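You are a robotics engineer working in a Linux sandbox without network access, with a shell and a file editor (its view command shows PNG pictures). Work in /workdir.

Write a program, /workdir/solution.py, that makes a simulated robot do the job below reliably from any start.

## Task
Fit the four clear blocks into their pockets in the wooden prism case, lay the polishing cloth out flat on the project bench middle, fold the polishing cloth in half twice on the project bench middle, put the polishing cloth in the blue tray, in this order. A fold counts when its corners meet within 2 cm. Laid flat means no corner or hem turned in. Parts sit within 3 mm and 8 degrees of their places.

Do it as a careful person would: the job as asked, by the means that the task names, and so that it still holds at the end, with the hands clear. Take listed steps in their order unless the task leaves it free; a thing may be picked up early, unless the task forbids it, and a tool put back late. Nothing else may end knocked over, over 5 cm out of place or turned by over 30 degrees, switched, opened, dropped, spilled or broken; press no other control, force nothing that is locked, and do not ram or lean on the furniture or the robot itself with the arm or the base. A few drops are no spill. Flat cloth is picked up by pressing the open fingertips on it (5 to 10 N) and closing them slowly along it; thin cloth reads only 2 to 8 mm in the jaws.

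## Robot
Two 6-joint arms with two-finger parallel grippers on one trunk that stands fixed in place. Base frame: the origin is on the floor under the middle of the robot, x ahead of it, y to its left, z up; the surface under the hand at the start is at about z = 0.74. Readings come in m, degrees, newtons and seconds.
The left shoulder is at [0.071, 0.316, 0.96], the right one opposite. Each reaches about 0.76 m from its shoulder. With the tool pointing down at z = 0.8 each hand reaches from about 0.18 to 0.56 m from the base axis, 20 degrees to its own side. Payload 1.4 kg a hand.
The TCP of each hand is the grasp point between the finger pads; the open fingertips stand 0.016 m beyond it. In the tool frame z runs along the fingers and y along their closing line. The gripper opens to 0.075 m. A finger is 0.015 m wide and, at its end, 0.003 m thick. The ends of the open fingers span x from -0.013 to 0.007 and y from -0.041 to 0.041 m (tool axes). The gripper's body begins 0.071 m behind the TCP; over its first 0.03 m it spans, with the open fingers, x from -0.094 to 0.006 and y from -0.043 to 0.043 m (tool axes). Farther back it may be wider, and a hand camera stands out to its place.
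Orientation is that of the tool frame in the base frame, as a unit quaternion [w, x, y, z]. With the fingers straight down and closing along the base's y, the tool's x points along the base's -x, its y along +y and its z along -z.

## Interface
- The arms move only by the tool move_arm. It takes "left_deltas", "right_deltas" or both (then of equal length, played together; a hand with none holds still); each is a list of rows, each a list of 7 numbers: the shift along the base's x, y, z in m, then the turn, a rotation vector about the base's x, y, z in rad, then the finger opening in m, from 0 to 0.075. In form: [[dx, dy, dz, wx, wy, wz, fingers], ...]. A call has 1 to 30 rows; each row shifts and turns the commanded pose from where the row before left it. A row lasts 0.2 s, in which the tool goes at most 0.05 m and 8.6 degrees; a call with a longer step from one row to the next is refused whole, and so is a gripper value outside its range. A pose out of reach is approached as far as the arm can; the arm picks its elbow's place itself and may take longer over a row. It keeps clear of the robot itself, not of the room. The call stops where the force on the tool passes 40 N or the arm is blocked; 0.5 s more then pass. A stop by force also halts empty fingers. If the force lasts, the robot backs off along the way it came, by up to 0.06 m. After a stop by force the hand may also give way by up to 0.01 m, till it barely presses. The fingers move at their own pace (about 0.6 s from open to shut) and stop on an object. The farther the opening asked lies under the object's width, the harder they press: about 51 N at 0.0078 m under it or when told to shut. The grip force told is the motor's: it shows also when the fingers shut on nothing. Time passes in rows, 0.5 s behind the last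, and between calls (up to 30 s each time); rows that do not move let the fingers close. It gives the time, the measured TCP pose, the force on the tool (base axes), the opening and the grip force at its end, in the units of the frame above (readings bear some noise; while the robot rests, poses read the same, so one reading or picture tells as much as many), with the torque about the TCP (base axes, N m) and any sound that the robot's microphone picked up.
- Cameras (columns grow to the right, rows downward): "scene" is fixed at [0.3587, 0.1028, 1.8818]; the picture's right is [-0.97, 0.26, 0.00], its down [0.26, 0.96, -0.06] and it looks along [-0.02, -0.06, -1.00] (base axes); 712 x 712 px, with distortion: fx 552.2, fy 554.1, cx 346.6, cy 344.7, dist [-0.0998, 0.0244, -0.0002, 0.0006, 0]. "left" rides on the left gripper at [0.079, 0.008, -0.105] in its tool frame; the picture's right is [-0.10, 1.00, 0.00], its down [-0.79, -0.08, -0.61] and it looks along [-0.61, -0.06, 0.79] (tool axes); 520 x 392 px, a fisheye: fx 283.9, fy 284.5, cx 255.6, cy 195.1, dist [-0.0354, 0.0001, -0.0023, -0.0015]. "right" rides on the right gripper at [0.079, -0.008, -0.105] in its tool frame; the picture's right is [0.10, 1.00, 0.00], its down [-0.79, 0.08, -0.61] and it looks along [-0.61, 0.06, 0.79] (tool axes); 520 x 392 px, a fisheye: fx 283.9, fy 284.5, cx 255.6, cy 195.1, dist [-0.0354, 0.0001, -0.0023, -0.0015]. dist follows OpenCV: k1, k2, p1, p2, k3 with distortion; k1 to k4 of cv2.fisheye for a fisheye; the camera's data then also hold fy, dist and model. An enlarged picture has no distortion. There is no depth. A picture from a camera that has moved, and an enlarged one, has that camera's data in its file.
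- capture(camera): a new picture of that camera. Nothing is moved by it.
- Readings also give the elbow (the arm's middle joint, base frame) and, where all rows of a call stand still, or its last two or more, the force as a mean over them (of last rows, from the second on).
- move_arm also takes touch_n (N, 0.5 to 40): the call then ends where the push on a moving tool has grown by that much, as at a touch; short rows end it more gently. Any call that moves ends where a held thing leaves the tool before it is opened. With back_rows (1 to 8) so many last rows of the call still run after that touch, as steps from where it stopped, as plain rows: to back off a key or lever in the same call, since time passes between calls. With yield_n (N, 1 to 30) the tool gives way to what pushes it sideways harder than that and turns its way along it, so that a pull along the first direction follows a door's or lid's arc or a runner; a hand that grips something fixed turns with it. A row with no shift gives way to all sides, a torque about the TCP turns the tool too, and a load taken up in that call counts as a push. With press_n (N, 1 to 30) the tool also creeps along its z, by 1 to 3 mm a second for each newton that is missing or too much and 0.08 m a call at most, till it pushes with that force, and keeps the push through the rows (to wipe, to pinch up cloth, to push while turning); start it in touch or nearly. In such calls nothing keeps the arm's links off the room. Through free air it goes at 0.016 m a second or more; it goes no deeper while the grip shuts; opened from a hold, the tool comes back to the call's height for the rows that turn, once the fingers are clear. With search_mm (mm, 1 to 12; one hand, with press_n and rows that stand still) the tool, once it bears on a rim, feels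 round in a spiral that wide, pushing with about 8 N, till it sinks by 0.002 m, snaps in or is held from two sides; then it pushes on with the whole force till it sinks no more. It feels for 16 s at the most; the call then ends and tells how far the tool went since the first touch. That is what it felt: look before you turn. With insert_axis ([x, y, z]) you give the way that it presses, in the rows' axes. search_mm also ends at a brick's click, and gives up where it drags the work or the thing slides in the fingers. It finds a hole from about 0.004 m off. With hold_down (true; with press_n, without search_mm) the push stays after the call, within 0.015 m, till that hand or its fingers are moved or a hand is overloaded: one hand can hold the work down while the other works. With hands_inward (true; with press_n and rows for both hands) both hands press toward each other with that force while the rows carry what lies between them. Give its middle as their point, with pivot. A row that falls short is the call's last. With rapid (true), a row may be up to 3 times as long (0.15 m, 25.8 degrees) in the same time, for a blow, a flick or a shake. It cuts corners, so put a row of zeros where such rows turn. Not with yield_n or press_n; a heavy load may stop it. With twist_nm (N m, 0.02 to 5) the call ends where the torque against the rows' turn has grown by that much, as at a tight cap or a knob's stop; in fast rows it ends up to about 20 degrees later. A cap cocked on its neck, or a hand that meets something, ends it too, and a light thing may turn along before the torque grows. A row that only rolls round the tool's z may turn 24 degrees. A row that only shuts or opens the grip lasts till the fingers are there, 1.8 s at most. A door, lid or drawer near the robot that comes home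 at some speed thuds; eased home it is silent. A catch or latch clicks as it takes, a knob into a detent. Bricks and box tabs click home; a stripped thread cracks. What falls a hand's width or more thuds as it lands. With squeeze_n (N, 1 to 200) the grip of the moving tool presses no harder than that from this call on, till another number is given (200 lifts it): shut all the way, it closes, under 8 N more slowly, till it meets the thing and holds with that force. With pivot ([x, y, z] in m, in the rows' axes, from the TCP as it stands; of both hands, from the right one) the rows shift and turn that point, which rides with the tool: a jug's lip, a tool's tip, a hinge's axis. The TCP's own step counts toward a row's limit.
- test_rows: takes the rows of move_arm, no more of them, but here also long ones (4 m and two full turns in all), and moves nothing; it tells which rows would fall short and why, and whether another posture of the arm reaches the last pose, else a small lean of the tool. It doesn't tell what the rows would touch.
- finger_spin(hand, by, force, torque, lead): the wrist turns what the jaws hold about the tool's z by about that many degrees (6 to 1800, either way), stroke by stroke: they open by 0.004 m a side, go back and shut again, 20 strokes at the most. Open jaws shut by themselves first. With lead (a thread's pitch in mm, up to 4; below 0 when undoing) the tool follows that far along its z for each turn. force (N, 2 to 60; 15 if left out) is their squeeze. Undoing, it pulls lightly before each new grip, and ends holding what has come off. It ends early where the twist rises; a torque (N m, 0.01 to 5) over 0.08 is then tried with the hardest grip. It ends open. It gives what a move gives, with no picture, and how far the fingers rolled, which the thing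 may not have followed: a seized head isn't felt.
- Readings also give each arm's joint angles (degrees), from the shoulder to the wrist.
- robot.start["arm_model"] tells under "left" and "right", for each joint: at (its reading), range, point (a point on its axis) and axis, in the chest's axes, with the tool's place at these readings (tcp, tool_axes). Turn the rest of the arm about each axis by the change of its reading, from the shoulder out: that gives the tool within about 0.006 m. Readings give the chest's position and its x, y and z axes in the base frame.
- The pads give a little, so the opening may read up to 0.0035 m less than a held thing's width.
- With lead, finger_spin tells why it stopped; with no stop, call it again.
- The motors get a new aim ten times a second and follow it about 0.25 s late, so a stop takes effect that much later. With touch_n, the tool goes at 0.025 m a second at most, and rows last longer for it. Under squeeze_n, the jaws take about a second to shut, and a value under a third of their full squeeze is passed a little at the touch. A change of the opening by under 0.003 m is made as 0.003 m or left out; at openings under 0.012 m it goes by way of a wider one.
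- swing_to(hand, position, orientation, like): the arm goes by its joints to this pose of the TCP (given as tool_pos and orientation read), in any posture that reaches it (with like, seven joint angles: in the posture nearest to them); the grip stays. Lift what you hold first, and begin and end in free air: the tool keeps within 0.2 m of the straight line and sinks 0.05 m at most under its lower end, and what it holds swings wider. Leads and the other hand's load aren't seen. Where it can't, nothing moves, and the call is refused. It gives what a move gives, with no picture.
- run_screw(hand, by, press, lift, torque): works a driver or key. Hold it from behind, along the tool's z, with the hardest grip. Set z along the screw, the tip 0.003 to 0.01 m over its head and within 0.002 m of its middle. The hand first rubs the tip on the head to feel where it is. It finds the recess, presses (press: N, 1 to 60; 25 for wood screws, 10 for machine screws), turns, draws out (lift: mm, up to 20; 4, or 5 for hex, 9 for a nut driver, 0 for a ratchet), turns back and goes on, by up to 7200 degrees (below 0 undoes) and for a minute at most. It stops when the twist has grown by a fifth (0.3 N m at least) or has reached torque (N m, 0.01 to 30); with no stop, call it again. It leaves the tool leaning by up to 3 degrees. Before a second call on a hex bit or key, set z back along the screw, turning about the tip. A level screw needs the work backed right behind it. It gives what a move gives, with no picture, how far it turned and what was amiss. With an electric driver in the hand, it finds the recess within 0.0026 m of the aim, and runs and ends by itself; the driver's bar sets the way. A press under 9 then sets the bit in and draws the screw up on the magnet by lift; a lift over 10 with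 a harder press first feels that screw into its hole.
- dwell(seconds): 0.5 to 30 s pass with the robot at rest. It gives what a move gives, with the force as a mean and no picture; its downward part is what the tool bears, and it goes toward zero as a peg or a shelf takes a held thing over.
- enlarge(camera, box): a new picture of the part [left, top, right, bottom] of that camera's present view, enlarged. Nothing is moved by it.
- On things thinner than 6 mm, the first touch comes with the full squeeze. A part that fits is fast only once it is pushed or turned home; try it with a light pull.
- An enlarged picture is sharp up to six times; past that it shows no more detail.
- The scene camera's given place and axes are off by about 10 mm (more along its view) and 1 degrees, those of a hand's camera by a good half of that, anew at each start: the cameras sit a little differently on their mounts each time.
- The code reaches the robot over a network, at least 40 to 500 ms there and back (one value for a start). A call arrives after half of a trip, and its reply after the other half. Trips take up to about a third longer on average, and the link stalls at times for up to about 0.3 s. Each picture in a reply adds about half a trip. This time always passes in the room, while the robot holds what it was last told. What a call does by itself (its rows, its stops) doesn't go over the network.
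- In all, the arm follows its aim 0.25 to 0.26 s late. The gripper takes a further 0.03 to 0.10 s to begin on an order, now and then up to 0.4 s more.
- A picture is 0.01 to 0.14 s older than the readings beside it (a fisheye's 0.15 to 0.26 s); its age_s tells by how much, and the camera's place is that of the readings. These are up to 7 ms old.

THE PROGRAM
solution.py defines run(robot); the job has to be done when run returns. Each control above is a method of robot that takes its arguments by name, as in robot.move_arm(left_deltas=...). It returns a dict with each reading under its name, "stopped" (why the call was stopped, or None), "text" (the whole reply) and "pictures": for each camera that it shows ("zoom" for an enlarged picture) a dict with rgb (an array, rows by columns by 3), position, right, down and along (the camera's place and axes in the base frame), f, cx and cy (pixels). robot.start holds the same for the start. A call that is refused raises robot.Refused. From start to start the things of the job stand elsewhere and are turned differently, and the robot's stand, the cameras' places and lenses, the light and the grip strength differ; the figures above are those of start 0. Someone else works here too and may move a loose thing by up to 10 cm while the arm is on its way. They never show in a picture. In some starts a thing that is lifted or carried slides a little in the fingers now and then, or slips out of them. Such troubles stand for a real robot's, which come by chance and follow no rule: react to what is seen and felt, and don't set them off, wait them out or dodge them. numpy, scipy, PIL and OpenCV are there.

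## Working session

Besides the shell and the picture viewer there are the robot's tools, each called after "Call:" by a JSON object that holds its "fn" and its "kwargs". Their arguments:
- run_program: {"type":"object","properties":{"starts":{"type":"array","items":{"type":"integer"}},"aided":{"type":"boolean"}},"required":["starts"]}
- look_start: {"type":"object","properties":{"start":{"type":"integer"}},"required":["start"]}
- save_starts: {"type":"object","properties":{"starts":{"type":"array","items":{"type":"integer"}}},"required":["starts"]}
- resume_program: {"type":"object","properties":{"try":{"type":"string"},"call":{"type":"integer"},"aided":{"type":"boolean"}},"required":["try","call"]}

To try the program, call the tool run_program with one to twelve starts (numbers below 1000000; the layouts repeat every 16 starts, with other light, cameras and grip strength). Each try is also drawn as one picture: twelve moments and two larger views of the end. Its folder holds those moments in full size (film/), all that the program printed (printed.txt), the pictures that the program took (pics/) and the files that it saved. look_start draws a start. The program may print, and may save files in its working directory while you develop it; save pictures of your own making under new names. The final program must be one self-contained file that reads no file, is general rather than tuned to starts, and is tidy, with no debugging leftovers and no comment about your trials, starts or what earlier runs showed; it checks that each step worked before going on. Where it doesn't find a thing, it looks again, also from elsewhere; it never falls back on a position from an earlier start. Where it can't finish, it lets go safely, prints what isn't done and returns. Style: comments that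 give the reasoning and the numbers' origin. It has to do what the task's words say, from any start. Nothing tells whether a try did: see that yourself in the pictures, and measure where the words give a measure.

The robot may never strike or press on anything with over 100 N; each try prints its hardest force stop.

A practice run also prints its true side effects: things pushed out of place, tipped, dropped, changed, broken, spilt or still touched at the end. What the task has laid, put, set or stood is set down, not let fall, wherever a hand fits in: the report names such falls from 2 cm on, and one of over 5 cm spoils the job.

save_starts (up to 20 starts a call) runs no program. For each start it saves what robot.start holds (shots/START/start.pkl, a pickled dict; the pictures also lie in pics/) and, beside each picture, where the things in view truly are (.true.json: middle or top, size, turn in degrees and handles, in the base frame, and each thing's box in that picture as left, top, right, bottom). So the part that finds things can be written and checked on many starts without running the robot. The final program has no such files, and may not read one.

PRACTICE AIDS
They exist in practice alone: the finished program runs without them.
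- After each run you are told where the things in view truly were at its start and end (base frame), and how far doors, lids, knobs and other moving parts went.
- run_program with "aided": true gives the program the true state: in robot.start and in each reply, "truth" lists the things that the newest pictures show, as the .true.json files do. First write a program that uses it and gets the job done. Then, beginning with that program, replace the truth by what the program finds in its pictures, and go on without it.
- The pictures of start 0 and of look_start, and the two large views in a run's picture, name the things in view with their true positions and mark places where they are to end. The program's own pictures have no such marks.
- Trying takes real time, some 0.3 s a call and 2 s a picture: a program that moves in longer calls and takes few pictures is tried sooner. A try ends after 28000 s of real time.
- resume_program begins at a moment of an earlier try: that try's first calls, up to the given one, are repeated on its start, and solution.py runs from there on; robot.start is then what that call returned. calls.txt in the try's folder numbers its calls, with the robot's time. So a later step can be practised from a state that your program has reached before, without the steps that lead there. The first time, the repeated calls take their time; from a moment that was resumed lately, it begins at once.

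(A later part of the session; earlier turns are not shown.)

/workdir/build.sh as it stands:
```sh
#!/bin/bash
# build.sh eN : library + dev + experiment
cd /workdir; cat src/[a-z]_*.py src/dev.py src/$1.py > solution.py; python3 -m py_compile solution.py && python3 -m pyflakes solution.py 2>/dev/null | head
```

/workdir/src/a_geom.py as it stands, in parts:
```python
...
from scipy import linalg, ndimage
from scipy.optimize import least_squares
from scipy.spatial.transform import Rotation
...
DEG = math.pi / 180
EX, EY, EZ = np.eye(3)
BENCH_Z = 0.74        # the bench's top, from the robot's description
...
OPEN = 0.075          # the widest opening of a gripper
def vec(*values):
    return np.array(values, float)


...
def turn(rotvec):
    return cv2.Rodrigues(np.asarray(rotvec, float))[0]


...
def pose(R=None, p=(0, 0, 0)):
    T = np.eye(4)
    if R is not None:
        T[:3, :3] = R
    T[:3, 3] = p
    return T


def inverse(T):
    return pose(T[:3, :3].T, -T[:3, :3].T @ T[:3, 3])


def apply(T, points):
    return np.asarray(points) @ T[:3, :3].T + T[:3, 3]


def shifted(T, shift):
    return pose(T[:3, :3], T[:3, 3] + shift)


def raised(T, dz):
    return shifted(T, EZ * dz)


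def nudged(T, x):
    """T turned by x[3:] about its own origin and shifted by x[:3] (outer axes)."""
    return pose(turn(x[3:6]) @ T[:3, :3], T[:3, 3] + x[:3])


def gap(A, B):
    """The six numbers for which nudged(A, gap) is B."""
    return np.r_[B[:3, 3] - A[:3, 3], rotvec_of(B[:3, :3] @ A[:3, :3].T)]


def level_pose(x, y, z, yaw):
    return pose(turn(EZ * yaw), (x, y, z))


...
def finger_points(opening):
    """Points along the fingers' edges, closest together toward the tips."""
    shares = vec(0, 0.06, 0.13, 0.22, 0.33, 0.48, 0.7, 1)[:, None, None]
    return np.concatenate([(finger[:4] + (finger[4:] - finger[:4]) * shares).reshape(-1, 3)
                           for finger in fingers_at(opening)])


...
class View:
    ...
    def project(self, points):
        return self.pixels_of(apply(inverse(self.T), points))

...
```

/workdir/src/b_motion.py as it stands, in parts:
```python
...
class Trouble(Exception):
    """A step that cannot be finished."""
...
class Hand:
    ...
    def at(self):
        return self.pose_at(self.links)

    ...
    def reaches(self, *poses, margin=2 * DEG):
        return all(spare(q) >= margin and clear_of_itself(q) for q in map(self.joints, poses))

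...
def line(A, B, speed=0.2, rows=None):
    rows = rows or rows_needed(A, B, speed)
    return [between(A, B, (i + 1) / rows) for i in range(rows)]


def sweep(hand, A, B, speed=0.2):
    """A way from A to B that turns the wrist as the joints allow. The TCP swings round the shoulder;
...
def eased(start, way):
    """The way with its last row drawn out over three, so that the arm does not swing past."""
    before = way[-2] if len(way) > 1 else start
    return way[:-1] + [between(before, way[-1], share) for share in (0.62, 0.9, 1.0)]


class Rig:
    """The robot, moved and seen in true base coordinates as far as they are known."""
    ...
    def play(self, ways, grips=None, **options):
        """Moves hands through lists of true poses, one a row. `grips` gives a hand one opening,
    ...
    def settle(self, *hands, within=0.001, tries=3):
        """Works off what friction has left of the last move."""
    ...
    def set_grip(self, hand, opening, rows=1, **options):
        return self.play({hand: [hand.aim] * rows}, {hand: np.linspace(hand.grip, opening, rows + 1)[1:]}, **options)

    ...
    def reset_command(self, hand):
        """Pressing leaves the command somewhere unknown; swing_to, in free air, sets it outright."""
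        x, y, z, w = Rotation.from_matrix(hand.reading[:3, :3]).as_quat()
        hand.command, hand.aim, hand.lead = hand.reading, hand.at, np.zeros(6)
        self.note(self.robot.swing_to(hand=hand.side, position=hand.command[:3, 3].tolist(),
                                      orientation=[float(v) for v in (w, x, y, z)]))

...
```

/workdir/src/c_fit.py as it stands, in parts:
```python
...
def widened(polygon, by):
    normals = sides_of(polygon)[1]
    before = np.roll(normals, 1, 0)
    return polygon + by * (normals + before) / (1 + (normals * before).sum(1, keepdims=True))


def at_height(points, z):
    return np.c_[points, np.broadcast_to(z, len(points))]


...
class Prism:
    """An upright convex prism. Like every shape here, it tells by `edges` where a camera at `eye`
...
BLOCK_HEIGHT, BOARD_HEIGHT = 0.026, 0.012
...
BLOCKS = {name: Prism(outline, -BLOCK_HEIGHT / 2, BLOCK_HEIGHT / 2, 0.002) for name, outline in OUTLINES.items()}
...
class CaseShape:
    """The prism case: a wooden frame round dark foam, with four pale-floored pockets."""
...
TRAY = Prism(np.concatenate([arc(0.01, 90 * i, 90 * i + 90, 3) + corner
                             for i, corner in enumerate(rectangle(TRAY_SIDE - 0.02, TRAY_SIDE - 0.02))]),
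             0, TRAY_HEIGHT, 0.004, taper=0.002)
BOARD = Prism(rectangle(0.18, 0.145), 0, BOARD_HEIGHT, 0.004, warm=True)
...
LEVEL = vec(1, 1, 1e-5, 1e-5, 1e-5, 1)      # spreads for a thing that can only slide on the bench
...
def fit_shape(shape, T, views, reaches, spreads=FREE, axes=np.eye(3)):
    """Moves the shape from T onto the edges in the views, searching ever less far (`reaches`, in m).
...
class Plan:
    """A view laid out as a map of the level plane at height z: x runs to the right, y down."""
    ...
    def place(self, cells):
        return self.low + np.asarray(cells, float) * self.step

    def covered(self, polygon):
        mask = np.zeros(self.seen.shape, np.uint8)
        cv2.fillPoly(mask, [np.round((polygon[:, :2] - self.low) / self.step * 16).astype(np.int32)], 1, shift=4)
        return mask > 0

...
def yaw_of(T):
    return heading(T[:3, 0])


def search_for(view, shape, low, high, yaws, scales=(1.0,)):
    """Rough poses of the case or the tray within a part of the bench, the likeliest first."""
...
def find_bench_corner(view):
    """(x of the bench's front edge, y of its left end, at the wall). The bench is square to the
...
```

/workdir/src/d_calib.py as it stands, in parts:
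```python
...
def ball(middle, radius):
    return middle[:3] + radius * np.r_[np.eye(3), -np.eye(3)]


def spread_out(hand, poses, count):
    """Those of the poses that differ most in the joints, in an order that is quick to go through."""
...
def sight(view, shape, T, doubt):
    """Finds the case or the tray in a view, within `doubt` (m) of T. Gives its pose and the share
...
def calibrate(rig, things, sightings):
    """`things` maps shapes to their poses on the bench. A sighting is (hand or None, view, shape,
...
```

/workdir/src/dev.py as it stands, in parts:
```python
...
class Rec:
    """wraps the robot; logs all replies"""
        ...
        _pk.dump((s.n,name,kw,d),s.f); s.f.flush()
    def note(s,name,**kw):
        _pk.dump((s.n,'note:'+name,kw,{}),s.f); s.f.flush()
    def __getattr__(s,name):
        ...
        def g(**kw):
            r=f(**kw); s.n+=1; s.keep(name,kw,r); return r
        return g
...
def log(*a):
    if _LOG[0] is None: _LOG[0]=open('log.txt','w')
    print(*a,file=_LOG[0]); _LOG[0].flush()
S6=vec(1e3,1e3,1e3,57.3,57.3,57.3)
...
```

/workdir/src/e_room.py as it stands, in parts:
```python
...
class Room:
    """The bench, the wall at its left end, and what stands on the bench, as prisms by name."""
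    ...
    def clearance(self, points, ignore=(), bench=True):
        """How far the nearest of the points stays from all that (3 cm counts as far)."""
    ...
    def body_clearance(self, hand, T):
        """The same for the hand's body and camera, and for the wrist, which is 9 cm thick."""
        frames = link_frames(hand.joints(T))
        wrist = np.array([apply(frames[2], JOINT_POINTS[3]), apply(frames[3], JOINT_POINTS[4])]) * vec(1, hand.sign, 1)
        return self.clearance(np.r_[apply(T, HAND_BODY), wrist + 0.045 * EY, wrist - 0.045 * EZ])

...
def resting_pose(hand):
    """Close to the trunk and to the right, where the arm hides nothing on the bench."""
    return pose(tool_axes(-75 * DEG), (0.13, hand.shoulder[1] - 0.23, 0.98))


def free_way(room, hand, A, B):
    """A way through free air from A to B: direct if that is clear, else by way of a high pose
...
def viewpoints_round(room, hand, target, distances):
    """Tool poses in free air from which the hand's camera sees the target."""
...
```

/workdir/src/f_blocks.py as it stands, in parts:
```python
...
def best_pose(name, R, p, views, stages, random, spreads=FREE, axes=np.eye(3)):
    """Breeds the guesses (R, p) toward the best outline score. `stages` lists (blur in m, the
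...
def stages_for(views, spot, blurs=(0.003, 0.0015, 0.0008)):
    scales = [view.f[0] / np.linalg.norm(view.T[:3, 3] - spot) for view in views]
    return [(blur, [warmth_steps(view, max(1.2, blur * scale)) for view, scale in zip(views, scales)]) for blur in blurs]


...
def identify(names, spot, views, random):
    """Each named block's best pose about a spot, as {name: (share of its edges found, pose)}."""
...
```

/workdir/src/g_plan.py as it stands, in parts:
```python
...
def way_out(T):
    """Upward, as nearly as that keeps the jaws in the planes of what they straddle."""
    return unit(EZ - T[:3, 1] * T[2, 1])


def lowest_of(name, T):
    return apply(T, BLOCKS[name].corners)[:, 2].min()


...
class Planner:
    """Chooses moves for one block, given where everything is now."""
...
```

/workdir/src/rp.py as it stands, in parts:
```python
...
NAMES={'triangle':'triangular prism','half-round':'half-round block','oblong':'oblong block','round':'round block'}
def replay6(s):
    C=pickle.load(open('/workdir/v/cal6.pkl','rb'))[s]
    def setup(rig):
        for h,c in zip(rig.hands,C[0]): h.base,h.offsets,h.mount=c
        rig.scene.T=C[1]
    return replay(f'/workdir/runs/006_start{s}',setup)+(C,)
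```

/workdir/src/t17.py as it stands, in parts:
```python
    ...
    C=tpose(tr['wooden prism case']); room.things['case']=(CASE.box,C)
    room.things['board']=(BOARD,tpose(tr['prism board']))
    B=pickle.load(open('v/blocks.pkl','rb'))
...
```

View /workdir/v/a.png

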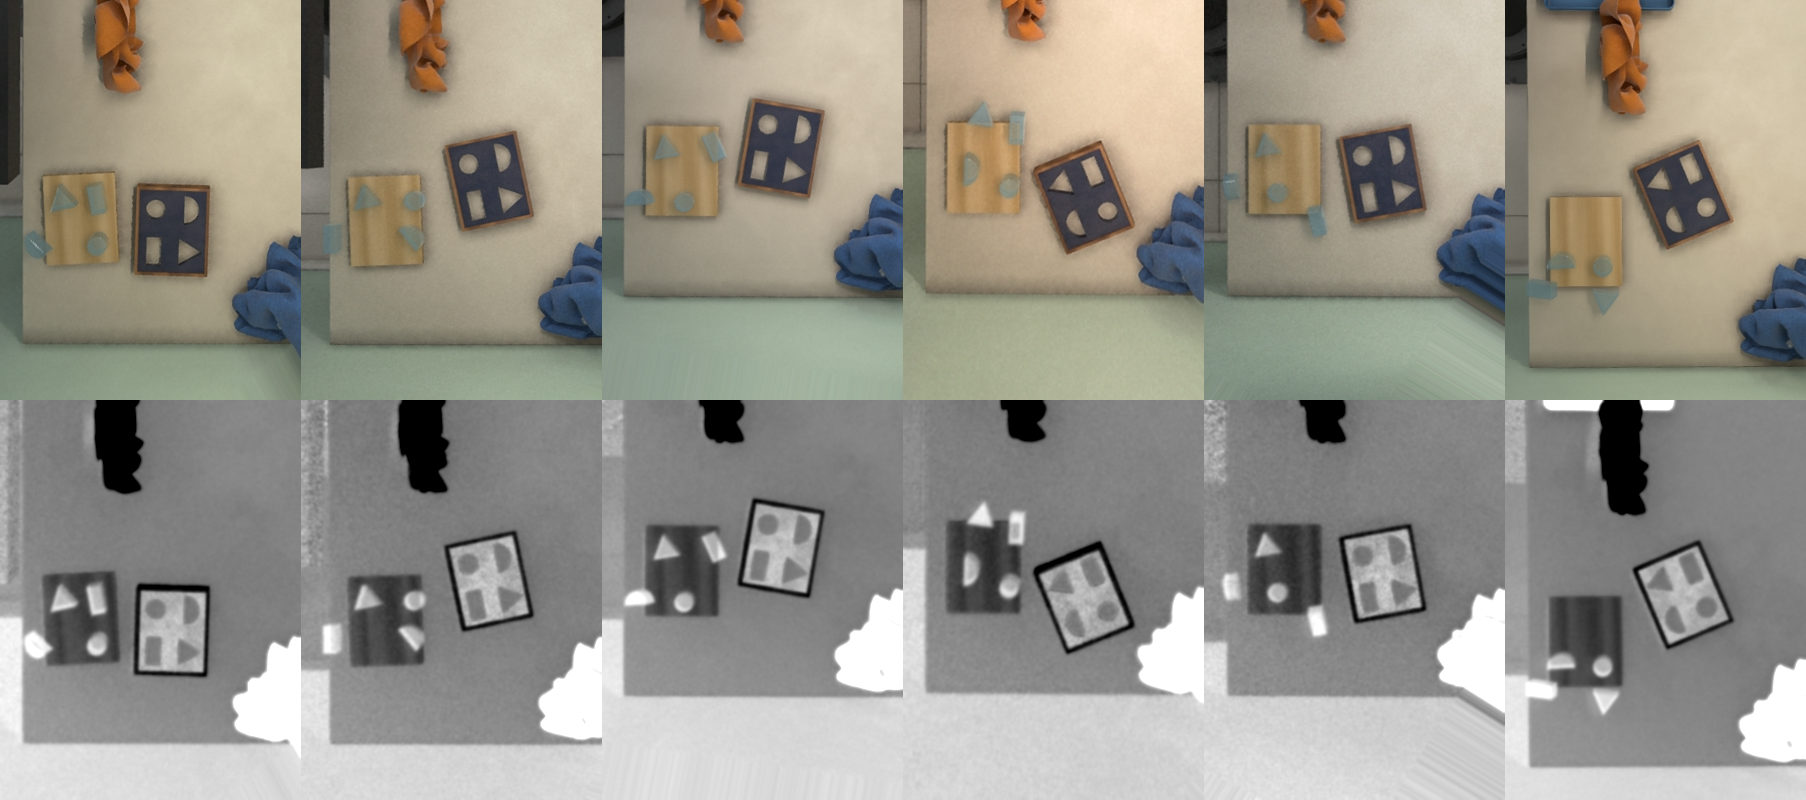

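```bash
cd /workdir && grep -n "touch_n\|press_n" src/e[1-5].py | cut -c1-220; cat > src/h_setup.py <<'EOF'


# ---------------------------------------------------------------------------
# Getting to know the place
# ---------------------------------------------------------------------------

CASE = CaseShape()
THING_NAMES = {CASE: "case", TRAY: "tray", BOARD: "board"}


def blobs_in(mask, least, step):
    """The mask's separate parts of at least this area (m2), the largest first."""
    labels, count = ndimage.label(mask)
    areas = np.bincount(labels.ravel())[1:] * step ** 2
    return [labels == i + 1 for i in np.argsort(-areas) if areas[i] >= least]


def hull_of(points):
    """The anticlockwise convex outline of level points, without its finest corners."""
    hull = cv2.convexHull(np.asarray(points[:, :2], np.float32))
    return cv2.approxPolyDP(hull, 0.002, True)[:, 0].astype(float)


class Place:
    """The robot at its bench: travel through free air, and what the scene camera tells."""

    def __init__(self, rig):
        self.rig = rig
        front, left = find_bench_corner(rig.scene)
        self.room = Room(front, left - 0.04)        # before calibration the wall may be 4 cm nearer

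    def travel(self, hand, T, grip=None):
        """Takes a hand to T through free air; says whether it got there."""
        way = free_way(self.room, hand, hand.aim, T)
        return self.rig.play({hand: way}, None if grip is None else {hand: grip}) is None

    def park(self, *hands):
        ways = {hand: free_way(self.room, hand, hand.aim, resting_pose(hand)) for hand in hands or self.rig.hands
                if np.linalg.norm(gap(hand.aim, resting_pose(hand))[:3]) > 0.03}
        if ways and self.rig.play(ways):
            for hand in ways:
                self.travel(hand, resting_pose(hand))

    def bench_map(self, view, z=BENCH_Z + 0.02):
        """The bench within the arms' reach, as a map, with its log colours less the bare bench's."""
        room = self.room
        plan = Plan(view, (room.front - 0.04, room.left - 1.2), (room.front + 0.66, room.left), 0.002, z)
        logs = np.log(cv2.GaussianBlur(plan.rgb, (0, 0), 1) + 8)
        plan.logs = logs - np.median(logs[plan.seen & (plan.xy[..., 0] > room.front + 0.03)], 0)
        return plan

    def find(self, shape, view=None):
        """The case, tray or board by the scene camera: its pose and an enlarged view, or None."""
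        view, room = view or self.rig.look(), self.room
        yaws = np.arange(0, {CASE: 360, TRAY: 90, BOARD: 180}[shape], 6) * DEG
        roughs = search_for(view, shape, (room.front - 0.08, room.left - 1.25), (room.front + 0.66, room.left + 0.04), yaws)
        T = max((fit_shape(shape, rough, [view], (0.01, 0.006, 0.004), LEVEL) for rough in roughs[:3]), key=lambda fit: fit[1])[0]
        zoom = self.rig.look(None, ball(T[:3, 3], shape.radius + 0.025))
        T, share = sight(zoom, shape, T, 0.02)
        log('find', THING_NAMES[shape], T[:3, 3], yaw_of(T) / DEG, share)
        return (T, zoom) if share > 0.4 else None

    def enter(self, shape, T):
        """Notes where the case, tray or board stands."""
        T = level_pose(*T[:2, 3], BENCH_Z, yaw_of(T))
        self.room.things[THING_NAMES[shape]] = (CASE.box if shape is CASE else shape, T)
        return T

    def pose_of(self, shape):
        return self.room.things[THING_NAMES[shape]][1]

    def study(self, shape, visits):
        """Sightings of a thing for the calibration; `visits` lists (hand, how many views, from how far).
        They are taken again if the thing was moved meanwhile."""
        found = self.find(shape) or self.find(shape)
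        for _ in range(3):
            if not found:
                break
            T, view = found
            sightings = [(None, view, shape, inverse(view.T) @ T)]
            T = self.enter(shape, T)
            for hand, count, distances in visits:
                poses = viewpoints_round(self.room, hand, T[:3, 3], distances)
                for outlook in spread_out(hand, poses, count) if poses else []:
                    self.travel(hand, outlook)
                    view = self.rig.look(hand)
                    seen, share = sight(view, shape, T, 0.06)
                    if share > 0.6:
                        sightings.append((hand, view, shape, inverse(view.T) @ seen))
                self.park(hand)
            found = self.find(shape)
            if found and np.linalg.norm((found[0] - T)[:2, 3]) < 0.003:
                return sightings
        raise Trouble(f"the {THING_NAMES[shape]} can't be made out")

    def get_ready(self):
        rig, sightings = self.rig, []
        self.park()
        for shape, visits in ((TRAY, [(rig.right, 6, (0.3, 0.38)), (rig.left, 3, (0.32, 0.42))]),
                              (CASE, [(rig.left, 7, (0.24, 0.3))])):
            sightings += self.study(shape, visits)
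            things = {shape: self.pose_of(shape) for _, _, shape, _ in sightings}
            errors = calibrate(rig, things, sightings)
            log('calibrated', len(sightings), (errors * 1e3).round(1))
            for thing, T in things.items():
                self.enter(thing, T)
            self.room.front, self.room.left = find_bench_corner(rig.look())

    def survey(self):
        """With the arms out of the way, notes all that stands on the bench. Gives the bench's map."""
        self.park()
        view, things = self.rig.look(), self.room.things
        for shape, name in THING_NAMES.items():
            if name in things and fit_shape(shape, things[name][1], [view], (0.003,), LEVEL * 1e-4)[1] > 0.55:
                continue        # it is where it was
            found = self.find(shape, view)
            if found:
                self.enter(shape, found[0])
        plan = self.bench_map(view)
        red, green, blue = plan.logs.transpose(2, 0, 1)
        plan.taken = np.zeros(plan.seen.shape, bool)
        for name in ("case", "tray"):
            prism, T = things[name]
            plan.taken |= plan.covered(apply(T, at_height(widened(prism.outline, 0.006), 0)))
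        # The cloth is far redder than the bench, and the shirt beside the wall far bluer.
        for name, mask, height in (("cloth", red - green > 0.33, 0.075), ("shirt", blue - red > 0.75, 0.09)):
            things.pop(name, None)
            for blob in blobs_in(ndimage.binary_opening(mask & ~plan.taken, iterations=2), 0.002, plan.step)[:1]:
                outline = hull_of(plan.xy[blob])
                things[name] = Prism(outline - outline.mean(0), 0, height), level_pose(*outline.mean(0), BENCH_Z, 0)
                plan.taken |= ndimage.binary_dilation(blob, iterations=5)
        return plan
EOF
cat > src/t19.py <<'EOF'
from rp import *
import types
for s in (0,1,3,5,7,9,10,12):
    rig,V,tr,C=replay6(s); P=Place(rig); P.room.front,P.room.left=C[5],C[6]; P.park=lambda *a:None
    def look(hand=None,points=None):
        if points is None: return V[0]
        c=points.mean(0); return min(V[1:4],key=lambda v:np.linalg.norm(v.project(c)/v.size-0.5))
    rig.look=look; log=lambda *a:print('   ',*a)
    t0=time.time(); plan=P.survey(); print(s,round(time.time()-t0,1),{n:((T[:2,3]-C[4])).round(3).tolist()+[round(yaw_of(T)/DEG,1),round(p.radius,3)] for n,(p,T) in P.room.things.items()}, tr['prism board']['centre'],tr['prism board']['yaw'])
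    red,green,blue=plan.logs.transpose(2,0,1)
    m=ndimage.binary_opening((green-red>0.05)&~plan.taken&(plan.xy[...,0]>P.room.front+0.003)&(plan.xy[...,1]<P.room.left-0.012)&(green>-0.9),iterations=2)
    print('  seeds',[((plan.xy[b].mean(0)-C[4]).round(3).tolist(),int(b.sum()*4)) for b in blobs_in(m,2e-4,plan.step)],[tr[n]['centre'][:2] for n in NAMES.values()])
EOF
python3 src/t19.py
```

```text
src/e2.py:13:    log(rig.move(L,raised(A,-0.06),speed=0.02,touch_n=3)); st('touch')
src/e2.py:16:    log(rig.play({L:[L.aim]*10},press_n=7)); st('press')
src/e2.py:17:    log(rig.play({L:[L.aim]*10},{L:np.linspace(0.03,0,10)},press_n=7)); st('press shut')
0 1.8 {'case': [0.606, 0.376, np.float64(172.5), np.float64(0.114)], 'tray': [0.453, -0.245, np.float64(83.9), np.float64(0.179)], 'board': [0.367, 0.435, np.float64(90.3), np.float64(0.116)], 'cloth': [0.452, 0.049, np.float64(0.0), np.float64(0.144)], 'shirt': [0.792, 0.612, np.float64(0.0), np.float64(0.074)]} [0.369, 0.438, 0.746] -90.0
  seeds [([0.805, -0.37], 33720), ([0.798, 0.561], 17200), ([0.814, -0.496], 2760), ([0.313, -0.21], 1884), ([0.72, 0.665], 1876), ([0.437, 0.367], 1804), ([0.267, 0.515], 1684), ([0.458, 0.474], 1592), ([0.337, 0.395], 1012), ([0.265, -0.487], 556), ([0.348, -0.497], 532), ([0.337, -0.383], 476), ([0.384, 0.061], 332), ([0.712, 0.562], 256), ([0.816, 0.678], 256), ([0.293, -0.489], 224)] [[0.346, 0.395], [0.266, 0.523], [0.436, 0.367], [0.458, 0.475]]
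1 1.6 {'case': [0.455, 0.559, np.float64(-88.2), np.float64(0.114)], 'tray': [0.324, -0.114, np.float64(79.5), np.float64(0.179)], 'board': [0.269, 0.54, np.float64(87.2), np.float64(0.116)], 'cloth': [0.356, 0.163, np.float64(0.0), np.float64(0.147)], 'shirt': [0.714, 0.731, np.float64(0.0), np.float64(0.087)]} [0.271, 0.538, 0.746] -93.0
  seeds [([0.668, -0.268], 52524), ([0.683, 0.674], 21916), ([0.179, 0.589], 2784), ([0.302, 0.497], 1564), ([0.235, 0.499], 1324), ([0.304, 0.588], 1156), ([0.768, 0.764], 784), ([0.612, 0.66], 224)] [[0.246, 0.497], [0.185, 0.591], [0.307, 0.492], [0.308, 0.582]]
3 1.7 {'case': [0.478, 0.462, np.float64(-101.9), np.float64(0.114)], 'tray': [0.33, -0.137, np.float64(3.6), np.float64(0.179)], 'board': [0.266, 0.543, np.float64(87.9), np.float64(0.116)], 'cloth': [0.35, 0.159, np.float64(0.0), np.float64(0.151)], 'shirt': [0.695, 0.701, np.float64(0.0), np.float64(0.061)]} [0.268, 0.542, 0.746] -92.0
  seeds [([0.737, 0.12], 107372), ([0.155, 0.709], 2872), ([0.165, 0.577], 2564), ([0.621, 0.761], 1884), ([0.325, 0.573], 1320), ([0.329, 0.501], 1224), ([0.231, 0.498], 1188), ([0.152, 0.2], 348)] [[0.244, 0.5], [0.33, 0.569], [0.162, 0.577], [0.332, 0.5]]
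5 2.0 {'case': [0.569, 0.392, np.float64(-80.1), np.float64(0.114)], 'tray': [0.427, -0.159, np.float64(84.6), np.float64(0.179)], 'board': [0.367, 0.442, np.float64(90.2), np.float64(0.116)], 'cloth': [0.451, 0.074, np.float64(0.0), np.float64(0.103)], 'shirt': [0.787, 0.604, np.float64(0.0), np.float64(0.069)]} [0.37, 0.44, 0.746] -90.0
  seeds [([0.812, -0.066], 90404), ([0.72, 0.663], 1880), ([0.282, 0.493], 1820), ([0.435, 0.391], 1584), ([0.336, 0.396], 1060), ([0.373, 0.502], 1004), ([0.798, 0.661], 320), ([0.852, 0.635], 308)] [[0.347, 0.398], [0.286, 0.491], [0.436, 0.389], [0.377, 0.498]]
7 1.9 {'case': [0.571, 0.489, np.float64(67.7), np.float64(0.114)], 'tray': [0.429, -0.18, np.float64(6.9), np.float64(0.179)], 'board': [0.368, 0.436, np.float64(90.1), np.float64(0.116)], 'cloth': [0.453, 0.075, np.float64(0.0), np.float64(0.12)], 'shirt': [0.805, 0.624, np.float64(0.0), np.float64(0.067)]} [0.369, 0.438, 0.746] -90.0
  seeds [([0.79, -0.318], 48764), ([0.816, 0.542], 13236), ([0.733, 0.638], 8232), ([0.436, 0.35], 2060), ([0.365, 0.328], 1568), ([0.342, 0.437], 1284), ([0.42, 0.472], 1120), ([0.883, -0.368], 296), ([0.713, 0.561], 216)] [[0.361, 0.336], [0.35, 0.434], [0.438, 0.352], [0.424, 0.466]]
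9 2.0 {'case': [0.45, 0.68, np.float64(-86.5), np.float64(0.114)], 'tray': [0.315, -0.13, np.float64(-0.2), np.float64(0.179)], 'board': [0.269, 0.588, np.float64(90.4), np.float64(0.116)], 'cloth': [0.352, 0.194, np.float64(0.0), np.float64(0.139)], 'shirt': [0.706, 0.769, np.float64(0.0), np.float64(0.081)]} [0.269, 0.588, 0.746] -90.0
  seeds [([0.725, -0.191], 50836), ([0.718, 0.688], 12540), ([0.625, 0.791], 7868), ([0.269, 0.817], 5828), ([0.185, 0.695], 4952), ([0.23, -0.312], 2976), ([0.303, 0.548], 1748), ([0.283, 0.664], 1716), ([0.239, 0.547], 1600), ([0.295, -0.272], 636), ([0.611, 0.709], 340), ([0.29, 0.205], 284), ([0.277, -0.348], 252)] [[0.246, 0.545], [0.211, 0.679], [0.307, 0.543], [0.287, 0.654]]
10 1.9 {'case': [0.567, 0.446, np.float64(-100.5), np.float64(0.114)], 'tray': [0.42, -0.198, np.float64(87.1), np.float64(0.179)], 'board': [0.369, 0.437, np.float64(90.0), np.float64(0.116)], 'cloth': [0.447, 0.087, np.float64(0.0), np.float64(0.093)], 'shirt': [0.826, 0.609, np.float64(0.0), np.float64(0.116)]} [0.369, 0.438, 0.746] -90.0
  seeds [([0.825, -0.025], 141800), ([0.436, 0.542], 2420), ([0.72, 0.663], 2080), ([0.269, 0.472], 1736), ([0.356, 0.483], 1044), ([0.334, 0.391], 1028), ([0.816, 0.652], 860)] [[0.346, 0.395], [0.263, 0.474], [0.439, 0.54], [0.36, 0.483]]
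12 1.7 {'case': [0.515, 0.493, np.float64(67.0), np.float64(0.114)], 'tray': [0.368, -0.007, np.float64(0.2), np.float64(0.179)], 'board': [0.319, 0.59, np.float64(89.6), np.float64(0.116)], 'cloth': [0.397, 0.233, np.float64(0.0), np.float64(0.109)], 'shirt': [0.756, 0.762, np.float64(0.0), np.float64(0.087)]} [0.319, 0.588, 0.746] -90.0
  seeds [([0.736, -0.205], 52420), ([0.744, 0.696], 13980), ([0.23, 0.686], 2920), ([0.356, 0.703], 2204), ([0.674, 0.811], 1692), ([0.267, 0.629], 1412), ([0.354, 0.638], 1032), ([0.209, 0.812], 416), ([0.208, 0.765], 312), ([0.228, -0.104], 292), ([0.226, 0.0], 228), ([0.664, 0.71], 208)] [[0.356, 0.711], [0.271, 0.621], [0.231, 0.68], [0.354, 0.633]]
```

```bash
cd /workdir && cat > src/t18.py <<'EOF'
from rp import *
ims=[]
for s in (3,9,10,12):
    rig,V,tr,C=replay6(s); P=Place(rig); P.room.front,P.room.left=C[5],C[6]
    plan=P.bench_map(V[0]); r,g,b=plan.logs.transpose(2,0,1)
    ims.append(np.vstack([plan.rgb.astype(np.uint8),np.dstack([np.clip(128+(g-r)*600,0,255),np.clip(128+(b-r)*150,0,255),np.clip(128+g*100,0,255)]).astype(np.uint8)]))
    for n in NAMES.values():
        c=np.round((vec(*tr[n]['centre'][:2])+C[4]-plan.low)/plan.step).astype(int); print(s,n,plan.logs[c[1]-2:c[1]+3,c[0]-2:c[0]+3].mean((0,1)).round(2))
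    c=np.round((vec(P.room.front+0.53,P.room.left-0.1)-plan.low)/plan.step).astype(int); print('shirt',plan.logs[c[1]-8:c[1]+9,c[0]-8:c[0]+9].mean((0,1)).round(2))
Image.fromarray(np.hstack(ims)).save('v/a.png')
EOF
python3 src/t18.py
```

```text
3 triangular prism [-0.22 -0.12 -0.15]
3 half-round block [-0.23 -0.13 -0.15]
3 oblong block [-0.36 -0.16 -0.09]
3 round block [-0.22 -0.13 -0.15]
shirt [-0.94 -0.56 -0.17]
9 triangular prism [-0.38 -0.25 -0.26]
9 half-round block [-0.53 -0.29 -0.17]
9 oblong block [-0.35 -0.24 -0.26]
9 round block [-0.41 -0.31 -0.33]
shirt [-1.04 -0.7  -0.3 ]
10 triangular prism [-0.24 -0.15 -0.17]
10 half-round block [-0.37 -0.19 -0.14]
10 oblong block [-0.38 -0.15 -0.06]
10 round block [-0.26 -0.15 -0.18]
shirt [-1.   -0.61 -0.23]
12 triangular prism [-0.34 -0.17 -0.09]
12 half-round block [-0.36 -0.26 -0.27]
12 oblong block [-0.54 -0.28 -0.15]
12 round block [-0.32 -0.22 -0.23]
shirt [-0.97 -0.59 -0.18]
```

View /workdir/v/a.png

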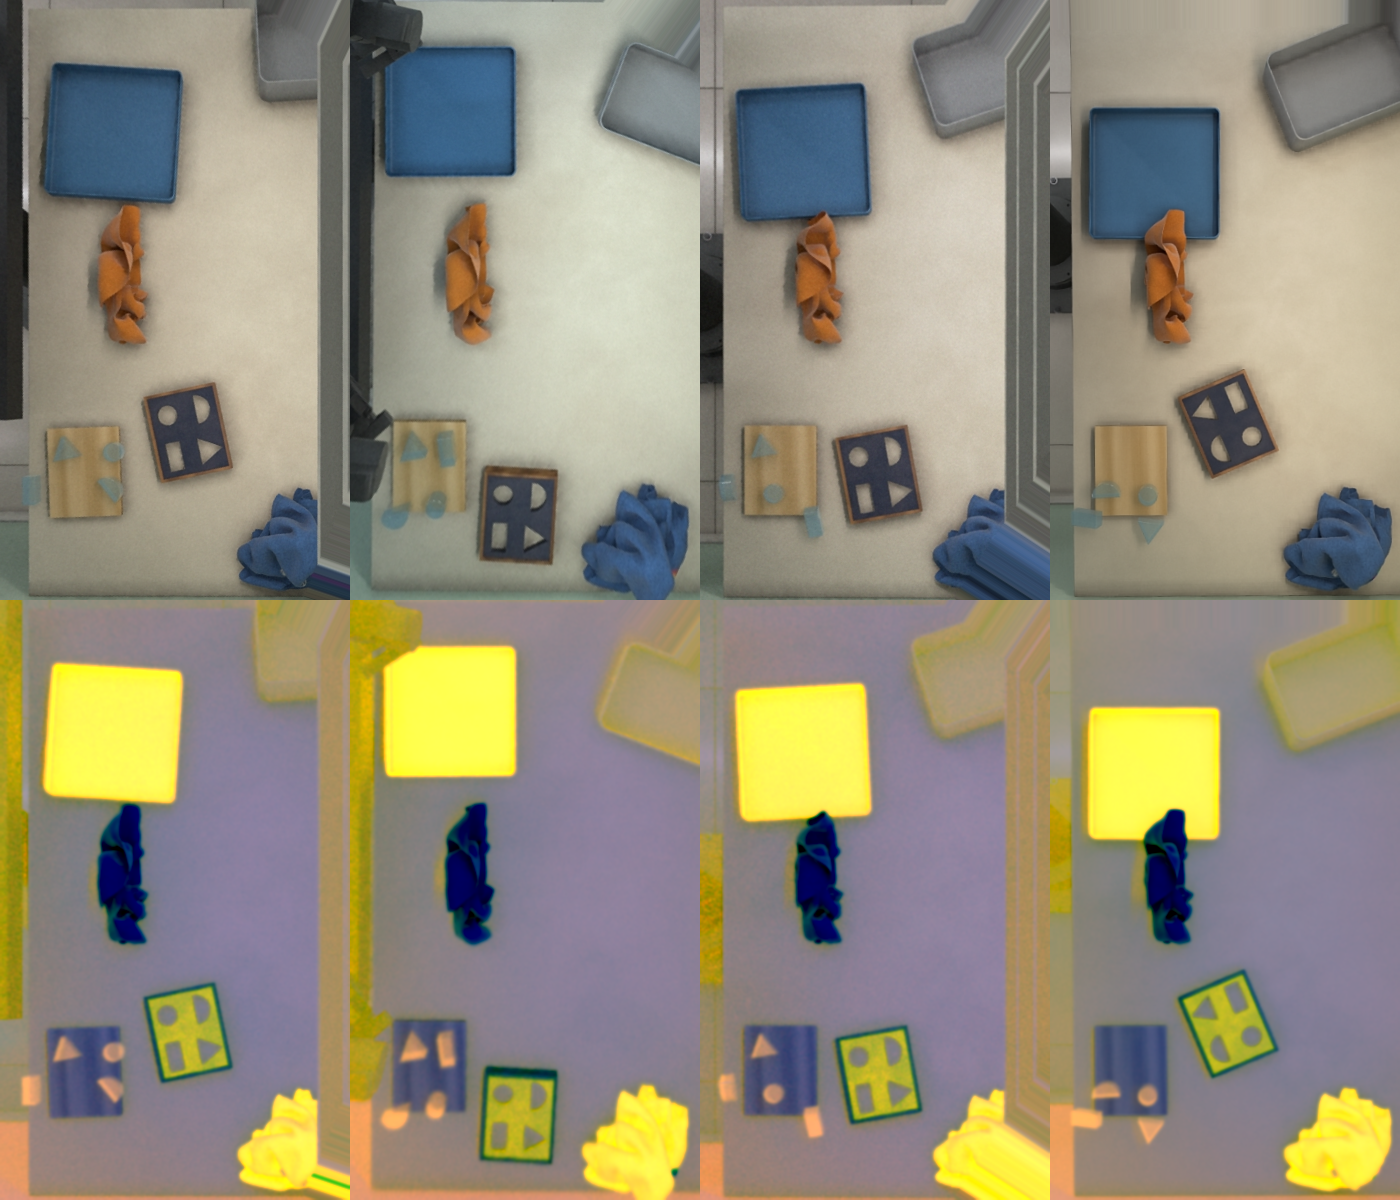

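```bash
cd /workdir && sed -i 's/("shirt", blue - red > 0.75, 0.09)/("shirt", blue - red > 0.55, 0.09)/' src/h_setup.py && cat > src/i_blockjob.py <<'EOF'


# ---------------------------------------------------------------------------
# Fitting the blocks into the case
# ---------------------------------------------------------------------------

def at_rest(name, T, views):
    """A block that lies within 6 degrees of flat on a face lies flat, on the bench or on the board."""
    normals = np.r_[at_height(BLOCKS[name].normals, 0), [EZ, -EZ]] @ T[:3, :3].T
    lowest = normals[normals[:, 2].argmin()]
    if lowest[2] > -math.cos(6 * DEG):
        return T
    T = pose(turn(np.cross(lowest, -EZ)) @ T[:3, :3], T[:3, 3])
    foot = lowest_of(name, T)
    level = min(BENCH_Z + vec(0, BOARD_HEIGHT, CASE.FOAM), key=lambda z: abs(z - foot - 0.001))
    return fit_shape(BLOCKS[name], raised(T, level - foot), views, (0.002, 0.001, 0.0008), LEVEL)[0]


class BlockJob:
    """The case and the blocks stand on the left, where only the left arm reaches."""

    def __init__(self, place):
        self.place, self.rig, self.room, self.hand = place, place.rig, place.room, place.rig.left
        self.random = np.random.default_rng(0)
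        self.loose = {}

    def pocket(self, name):
        """The pose of a block that is seated."""
        return self.place.pose_of(CASE) @ pose(None, (*CASE.POCKETS[name], CASE.FLOOR + BLOCK_HEIGHT / 2))

    def note(self, name, T):
        """Notes where a loose block lies; T is None if that isn't known."""
        self.loose.pop(name, None), self.room.things.pop(name, None)
        if T is not None:
            self.loose[name], self.room.things[name] = T, (BLOCKS[name], T)

    def note_seated(self):
        for name in CASE.filled:
            self.loose.pop(name, None)
            self.room.things[name] = BLOCKS[name], self.pocket(name)

    def spots(self, plan):
        """Where blocks seem to lie: small patches that are greener than the bench, and not dark."""
        red, green, _ = plan.logs.transpose(2, 0, 1)
        x, y = plan.xy.transpose(2, 0, 1)
        mask = ((green - red > 0.055) & (green > -0.55) & plan.seen & ~plan.taken
                & (x > self.room.front + 0.002) & (x < self.room.front + 0.53) & (y < self.room.left - 0.015))
        spots = []
        for blob in blobs_in(ndimage.binary_opening(mask, iterations=3), 0.00035, plan.step):
            points = plan.xy[blob].astype(np.float32)
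            count = int(len(points) * plan.step ** 2 / 0.0029) + 1       # blocks that touch show as one patch
            if count <= 3:
                spots += list(cv2.kmeans(points, count, None, (cv2.TERM_CRITERIA_MAX_ITER, 20, 0), 3, cv2.KMEANS_PP_CENTERS)[2])
        case = self.place.pose_of(CASE)[:2, 3]
        return sorted((vec(*spot, plan.z) for spot in spots), key=lambda spot: np.linalg.norm(spot[:2] - case))

    def close_views(self, spot):
        """Enlarged views of a spot from two sides."""
        poses = viewpoints_round(self.room, self.hand, spot, (0.24,)) or viewpoints_round(self.room, self.hand, spot, (0.32, 0.4))
        views = []
        for T in spread_out(self.hand, poses, 2) if poses else []:
            self.place.travel(self.hand, T, OPEN)
            views.append(self.rig.look(self.hand, ball(spot, 0.05)))
        return views

    def take_stock(self):
        """Finds the loose blocks. Those that still lie where they were need no second look."""
        spots = self.spots(self.place.survey())
        self.note_seated()
        for name, T in list(self.loose.items()):
            others = [spot for spot in spots if np.linalg.norm((spot - T[:3, 3])[:2]) > 0.015]
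            if len(others) == len(spots):
                self.note(name, None)
            spots = others
        missing = [name for name in BLOCKS if name not in self.loose and name not in CASE.filled]
        spots = spots[:len(missing) + 1] if missing else []
        log('stock', missing, spots)
        from_above = [self.rig.look(None, ball(spot, 0.09)) for spot in spots]
        seen = []
        for spot, view in zip(spots, from_above):
            views = [view] + self.close_views(spot)
            seen.append((views, identify(missing, spot, views, self.random)))
            log(' spot', spot, {n: round(s, 2) for n, (s, _) in seen[-1][1].items()})
        shares = np.array([[found[name][0] for name in missing] for _, found in seen]).reshape(len(seen), len(missing))
        for i, j in zip(*linear_sum_assignment(shares, maximize=True)):
            if shares[i, j] > 0.42:
                views, found = seen[i]
                self.note(missing[j], at_rest(missing[j], found[missing[j]][1], views))

    def refit(self, name, T, view, spreads, axes=np.eye(3)):
        """A block's pose near T in one view, and the share of its edges that were found."""
        R, p = np.tile(T[:3, :3], (1, 1, 1)), T[None, :3, 3]
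        rough = best_pose(name, R, p, [view], stages_for([view], T[:3, 3], (0.002, 0.001)), self.random,
                          np.minimum(1, spreads / spreads[:3].max() * vec(1, 1, 1, 0.02, 0.02, 0.02)), axes)[0]
        return max((fit_shape(BLOCKS[name], start, [view], (0.002, 0.0012, 0.0008), spreads, axes) for start in (T, rough)),
                   key=lambda fit: fit[1])

    def pick(self, name, move):
        """Takes a block; gives its pose in the tool's frame, or None."""
        rig, hand, block = self.rig, self.hand, self.loose[name]
        grasp = block @ move.grasp.tool
        hover = shifted(grasp, way_out(grasp) * 0.04)
        self.place.travel(hand, self.highest_over(hover), move.opening)
        rig.move(hand, hover)
        view = rig.look(hand, ball(block[:3, 3], 0.045))
        seen, share = self.refit(name, block, view, vec(0.01, 0.01, 1e-4, 0.01, 0.01, 0.3))
        log(rig.robot.n, 'hover', name, round(share, 2), gap(block, seen) * S6)
        rig.robot.note('fit', name=name, T=seen, what='hover')
        if share < 0.4 or np.linalg.norm(gap(block, seen)[:3]) > 0.008:
            return None
        grasp = seen @ move.grasp.tool
        rig.move(hand, shifted(grasp, way_out(grasp) * 0.03), grasp, speed=0.06)
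        log(rig.robot.n, 'down', gap(grasp, hand.at) * S6)
        rig.settle(hand, within=0.0025, tries=2)
        log(rig.robot.n, 'settled', gap(grasp, hand.at) * S6)
        if np.linalg.norm(gap(grasp, hand.at)[:3]) > 0.006:
            return None
        # The jaws centre the block and turn it square to them; the rest of the error stays.
        slip = gap(move.grasp.tool, inverse(seen) @ hand.at)
        y = move.grasp.tool[:3, 1]
        held = inverse(nudged(move.grasp.tool, np.r_[slip[:3] - y * (slip[:3] @ y), y * (slip[3:] @ y)]))
        rig.set_grip(hand, move.grasp.width - 0.009, rows=3)
        log(rig.robot.n, 'gripped', hand.opening, move.grasp.width, gap(grasp, hand.at) * S6)
        return held if self.holds(move) else None

    def holds(self, move):
        """The pads give, so the opening may read 3.5 mm short of the block."""
        return -0.005 < self.hand.opening - move.grasp.width < 0.002

    def highest_over(self, T):
        """The pose above T from which the hand can travel, as far as it is in reach."""
        poses = [raised(T, dz) for dz in np.arange(0, 0.061, 0.01)]
        return ([T] + list(itertools.takewhile(self.hand.reaches, poses)))[-1]

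    def carry_way(self, name, held, goal):
        """A low way for a held block from where it is, up, across and down to the block's pose `goal`."""
        hand, start = self.hand, self.hand.aim
        end = goal @ inverse(held)
        points = np.r_[apply(held, BLOCKS[name].corners), finger_points(hand.opening)]
        for height in BENCH_Z + CARRY_HEIGHT + vec(0, 0.012, 0.025, 0.045):
            def lifted(T):
                return raised(T, max(0, height - apply(T, points)[:, 2].min()))
            across = [lifted(T) for T in sweep(hand, lifted(start), lifted(end), 0.13)]
            if all(self.room.clearance(apply(T, points), (name,)) > 0.006 and self.room.body_clearance(hand, T) > 0.005 for T in across):
                break
        way = line(start, lifted(start), 0.08) + across
        return way + (line(way[-1], end, 0.08) if way[-1][2, 3] > end[2, 3] + 0.001 else [])

    def seat(self, name, move, held):
        rig, hand = self.rig, self.hand
        turned = inverse(self.pocket(name)) @ move.goal
        over = CASE.FOAM - CASE.FLOOR
        rig.move(hand, raised(hand.aim, BENCH_Z + CARRY_HEIGHT - lowest_of(name, hand.aim @ held)), speed=0.08)
        view = rig.look(hand, ball((hand.at @ held)[:3, 3], 0.045))
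        seen, share = self.refit(name, hand.at @ held, view, vec(0.002, 0.001, 0.002, 0.02, 0.1, 0.02), hand.at[:3, :3])
        log(rig.robot.n, 'in hand', round(share, 2), gap(held, inverse(hand.at) @ seen) * S6)
        rig.robot.note('fit', name=name, T=seen, what='lifted', before=hand.at @ held)
        if share > 0.4:
            held = inverse(hand.at) @ seen
        log(rig.play({hand: eased(hand.aim, self.carry_way(name, held, raised(move.goal, CARRY_HEIGHT - CASE.FLOOR)))}))
        view = rig.look(hand)
        cv2.fillConvexPoly(view.blind, cv2.convexHull(np.round(view.project(apply(hand.at @ held, BLOCKS[name].corners * 1.1))).astype(np.int32)), 1)
        case = self.place.pose_of(CASE)
        T, share = fit_shape(CASE, case, [view], (0.006, 0.004, 0.002, 0.0012), vec(0.02, 0.02, 0.002, 0.005, 0.005, 0.2))
        log(rig.robot.n, 'case', round(share, 2), gap(case, T) * S6, 'opening', hand.opening)
        rig.robot.note('fit', name='case', T=T, what='over', block=hand.at @ held)
        rig.look(hand, ball((hand.at @ held)[:3, 3], 0.06))
        if share > 0.4:
            self.place.enter(CASE, T)
        goal = self.pocket(name) @ turned
        tool = goal @ inverse(held)
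        rig.move(hand, raised(tool, over + 0.004), speed=0.06)
        log(rig.robot.n, 'low', gap(hand.aim, hand.at) * S6)
        rig.look(hand, ball((hand.at @ held)[:3, 3], 0.06))
        rig.robot.note('fit', name='case', T=T, what='low', block=hand.at @ held)
        rig.move(hand, raised(tool, -0.002), speed=0.03)
        log(rig.robot.n, 'in', gap(tool, hand.at) * S6, hand.force)
        if hand.at[2, 3] - tool[2, 3] > 0.004:
            rig.play({hand: [hand.aim] * 3}, press_n=10, search_mm=5, insert_axis=[0, 0, -1])
            log(rig.robot.n, 'searched', gap(tool, hand.at) * S6, hand.force, rig.robot.last['text'][:300])
            pressed = True
        else:
            pressed = False
        rig.look(hand, ball((hand.at @ held)[:3, 3], 0.06))
        rig.robot.note('fit', name='case', T=T, what='in', block=hand.at @ held)
        rig.set_grip(hand, move.grasp.width + 0.007, rows=2)
        log(rig.robot.n, 'opened', gap(tool, hand.at) * S6)
        rig.move(hand, self.highest_over(raised(tool, 0.04)), speed=0.08)
        log(rig.robot.n, 'left', gap(hand.aim, hand.at) * S6)
        if pressed:
            rig.reset_command(hand)
            log(rig.robot.n, 'reset', gap(hand.aim, hand.at) * S6)
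        rig.look(hand, ball(goal[:3, 3], 0.06))
        rig.robot.note('fit', name='case', T=T, what='done', block=goal)
        CASE.filled.add(name)
        self.note_seated()

    def lay_down(self, name, move, held):
        rig, hand = self.rig, self.hand
        rig.play({hand: eased(hand.aim, self.carry_way(name, held, raised(move.goal, 0.001)))})
        log(rig.robot.n, 'laid', gap(hand.aim, hand.at) * S6)
        rig.set_grip(hand, move.grasp.width + 0.008, rows=3)
        rig.move(hand, self.highest_over(shifted(hand.aim, way_out(hand.aim) * 0.04)), speed=0.08)
        self.note(name, None)

    def work(self):
        for _ in range(12):
            if len(CASE.filled) == len(BLOCKS):
                return
            if len(self.loose) + len(CASE.filled) < len(BLOCKS):
                self.take_stock()
            options = [(moves[0], name) for name, T in self.loose.items()
                       for moves in [Planner(self.room, self.hand, name).moves(T, self.pocket(name))] if moves]
            log('options', [(name, round(m.cost, 1), m.seats) for m, name in options])
            if not options:
                break
            move, name = min(options, key=lambda option: option[0].cost)
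            held = self.pick(name, move)
            if held is None:
                self.rig.set_grip(self.hand, move.opening, rows=2)
                self.rig.move(self.hand, self.highest_over(shifted(self.hand.aim, way_out(self.hand.aim) * 0.04)), speed=0.08)
                self.note(name, None)
            elif move.seats:
                self.seat(name, move, held)
            else:
                self.lay_down(name, move, held)
EOF
sed -i 's/from scipy.optimize import least_squares/from scipy.optimize import least_squares, linear_sum_assignment/' src/a_geom.py
sed -i 's/r=f(\*\*kw); s.n+=1; s.keep(name,kw,r); return r/r=f(**kw); s.n+=1; s.last=r; s.keep(name,kw,r); return r/; s/def note(s,name,\*\*kw):/def note(s,_n,**kw):/; s/'"'note:'"'+name,kw/'"'note:'"'+_n,kw/' src/dev.py
cat > src/e6.py <<'EOF'
def run(robot):
    robot=Rec(robot); rig=Rig(robot); place=Place(rig)
    try:
        place.get_ready(); log('ready',robot.n,robot.last.get('t'),_tm.time()-robot.t0)
        robot.note('cal',hands=[(h.base,h.offsets,h.mount) for h in rig.hands],scene=rig.scene.T,front=place.room.front,left=place.room.left,things={n:T for n,(p,T) in place.room.things.items()})
        BlockJob(place).work()
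        place.park(); rig.look(None,ball(place.pose_of(CASE)[:3,3],0.13))
    except Exception:
        import traceback; log(traceback.format_exc())
    log('end',robot.n,_tm.time()-robot.t0)
EOF
./build.sh e6
```

```text
(no output)
```

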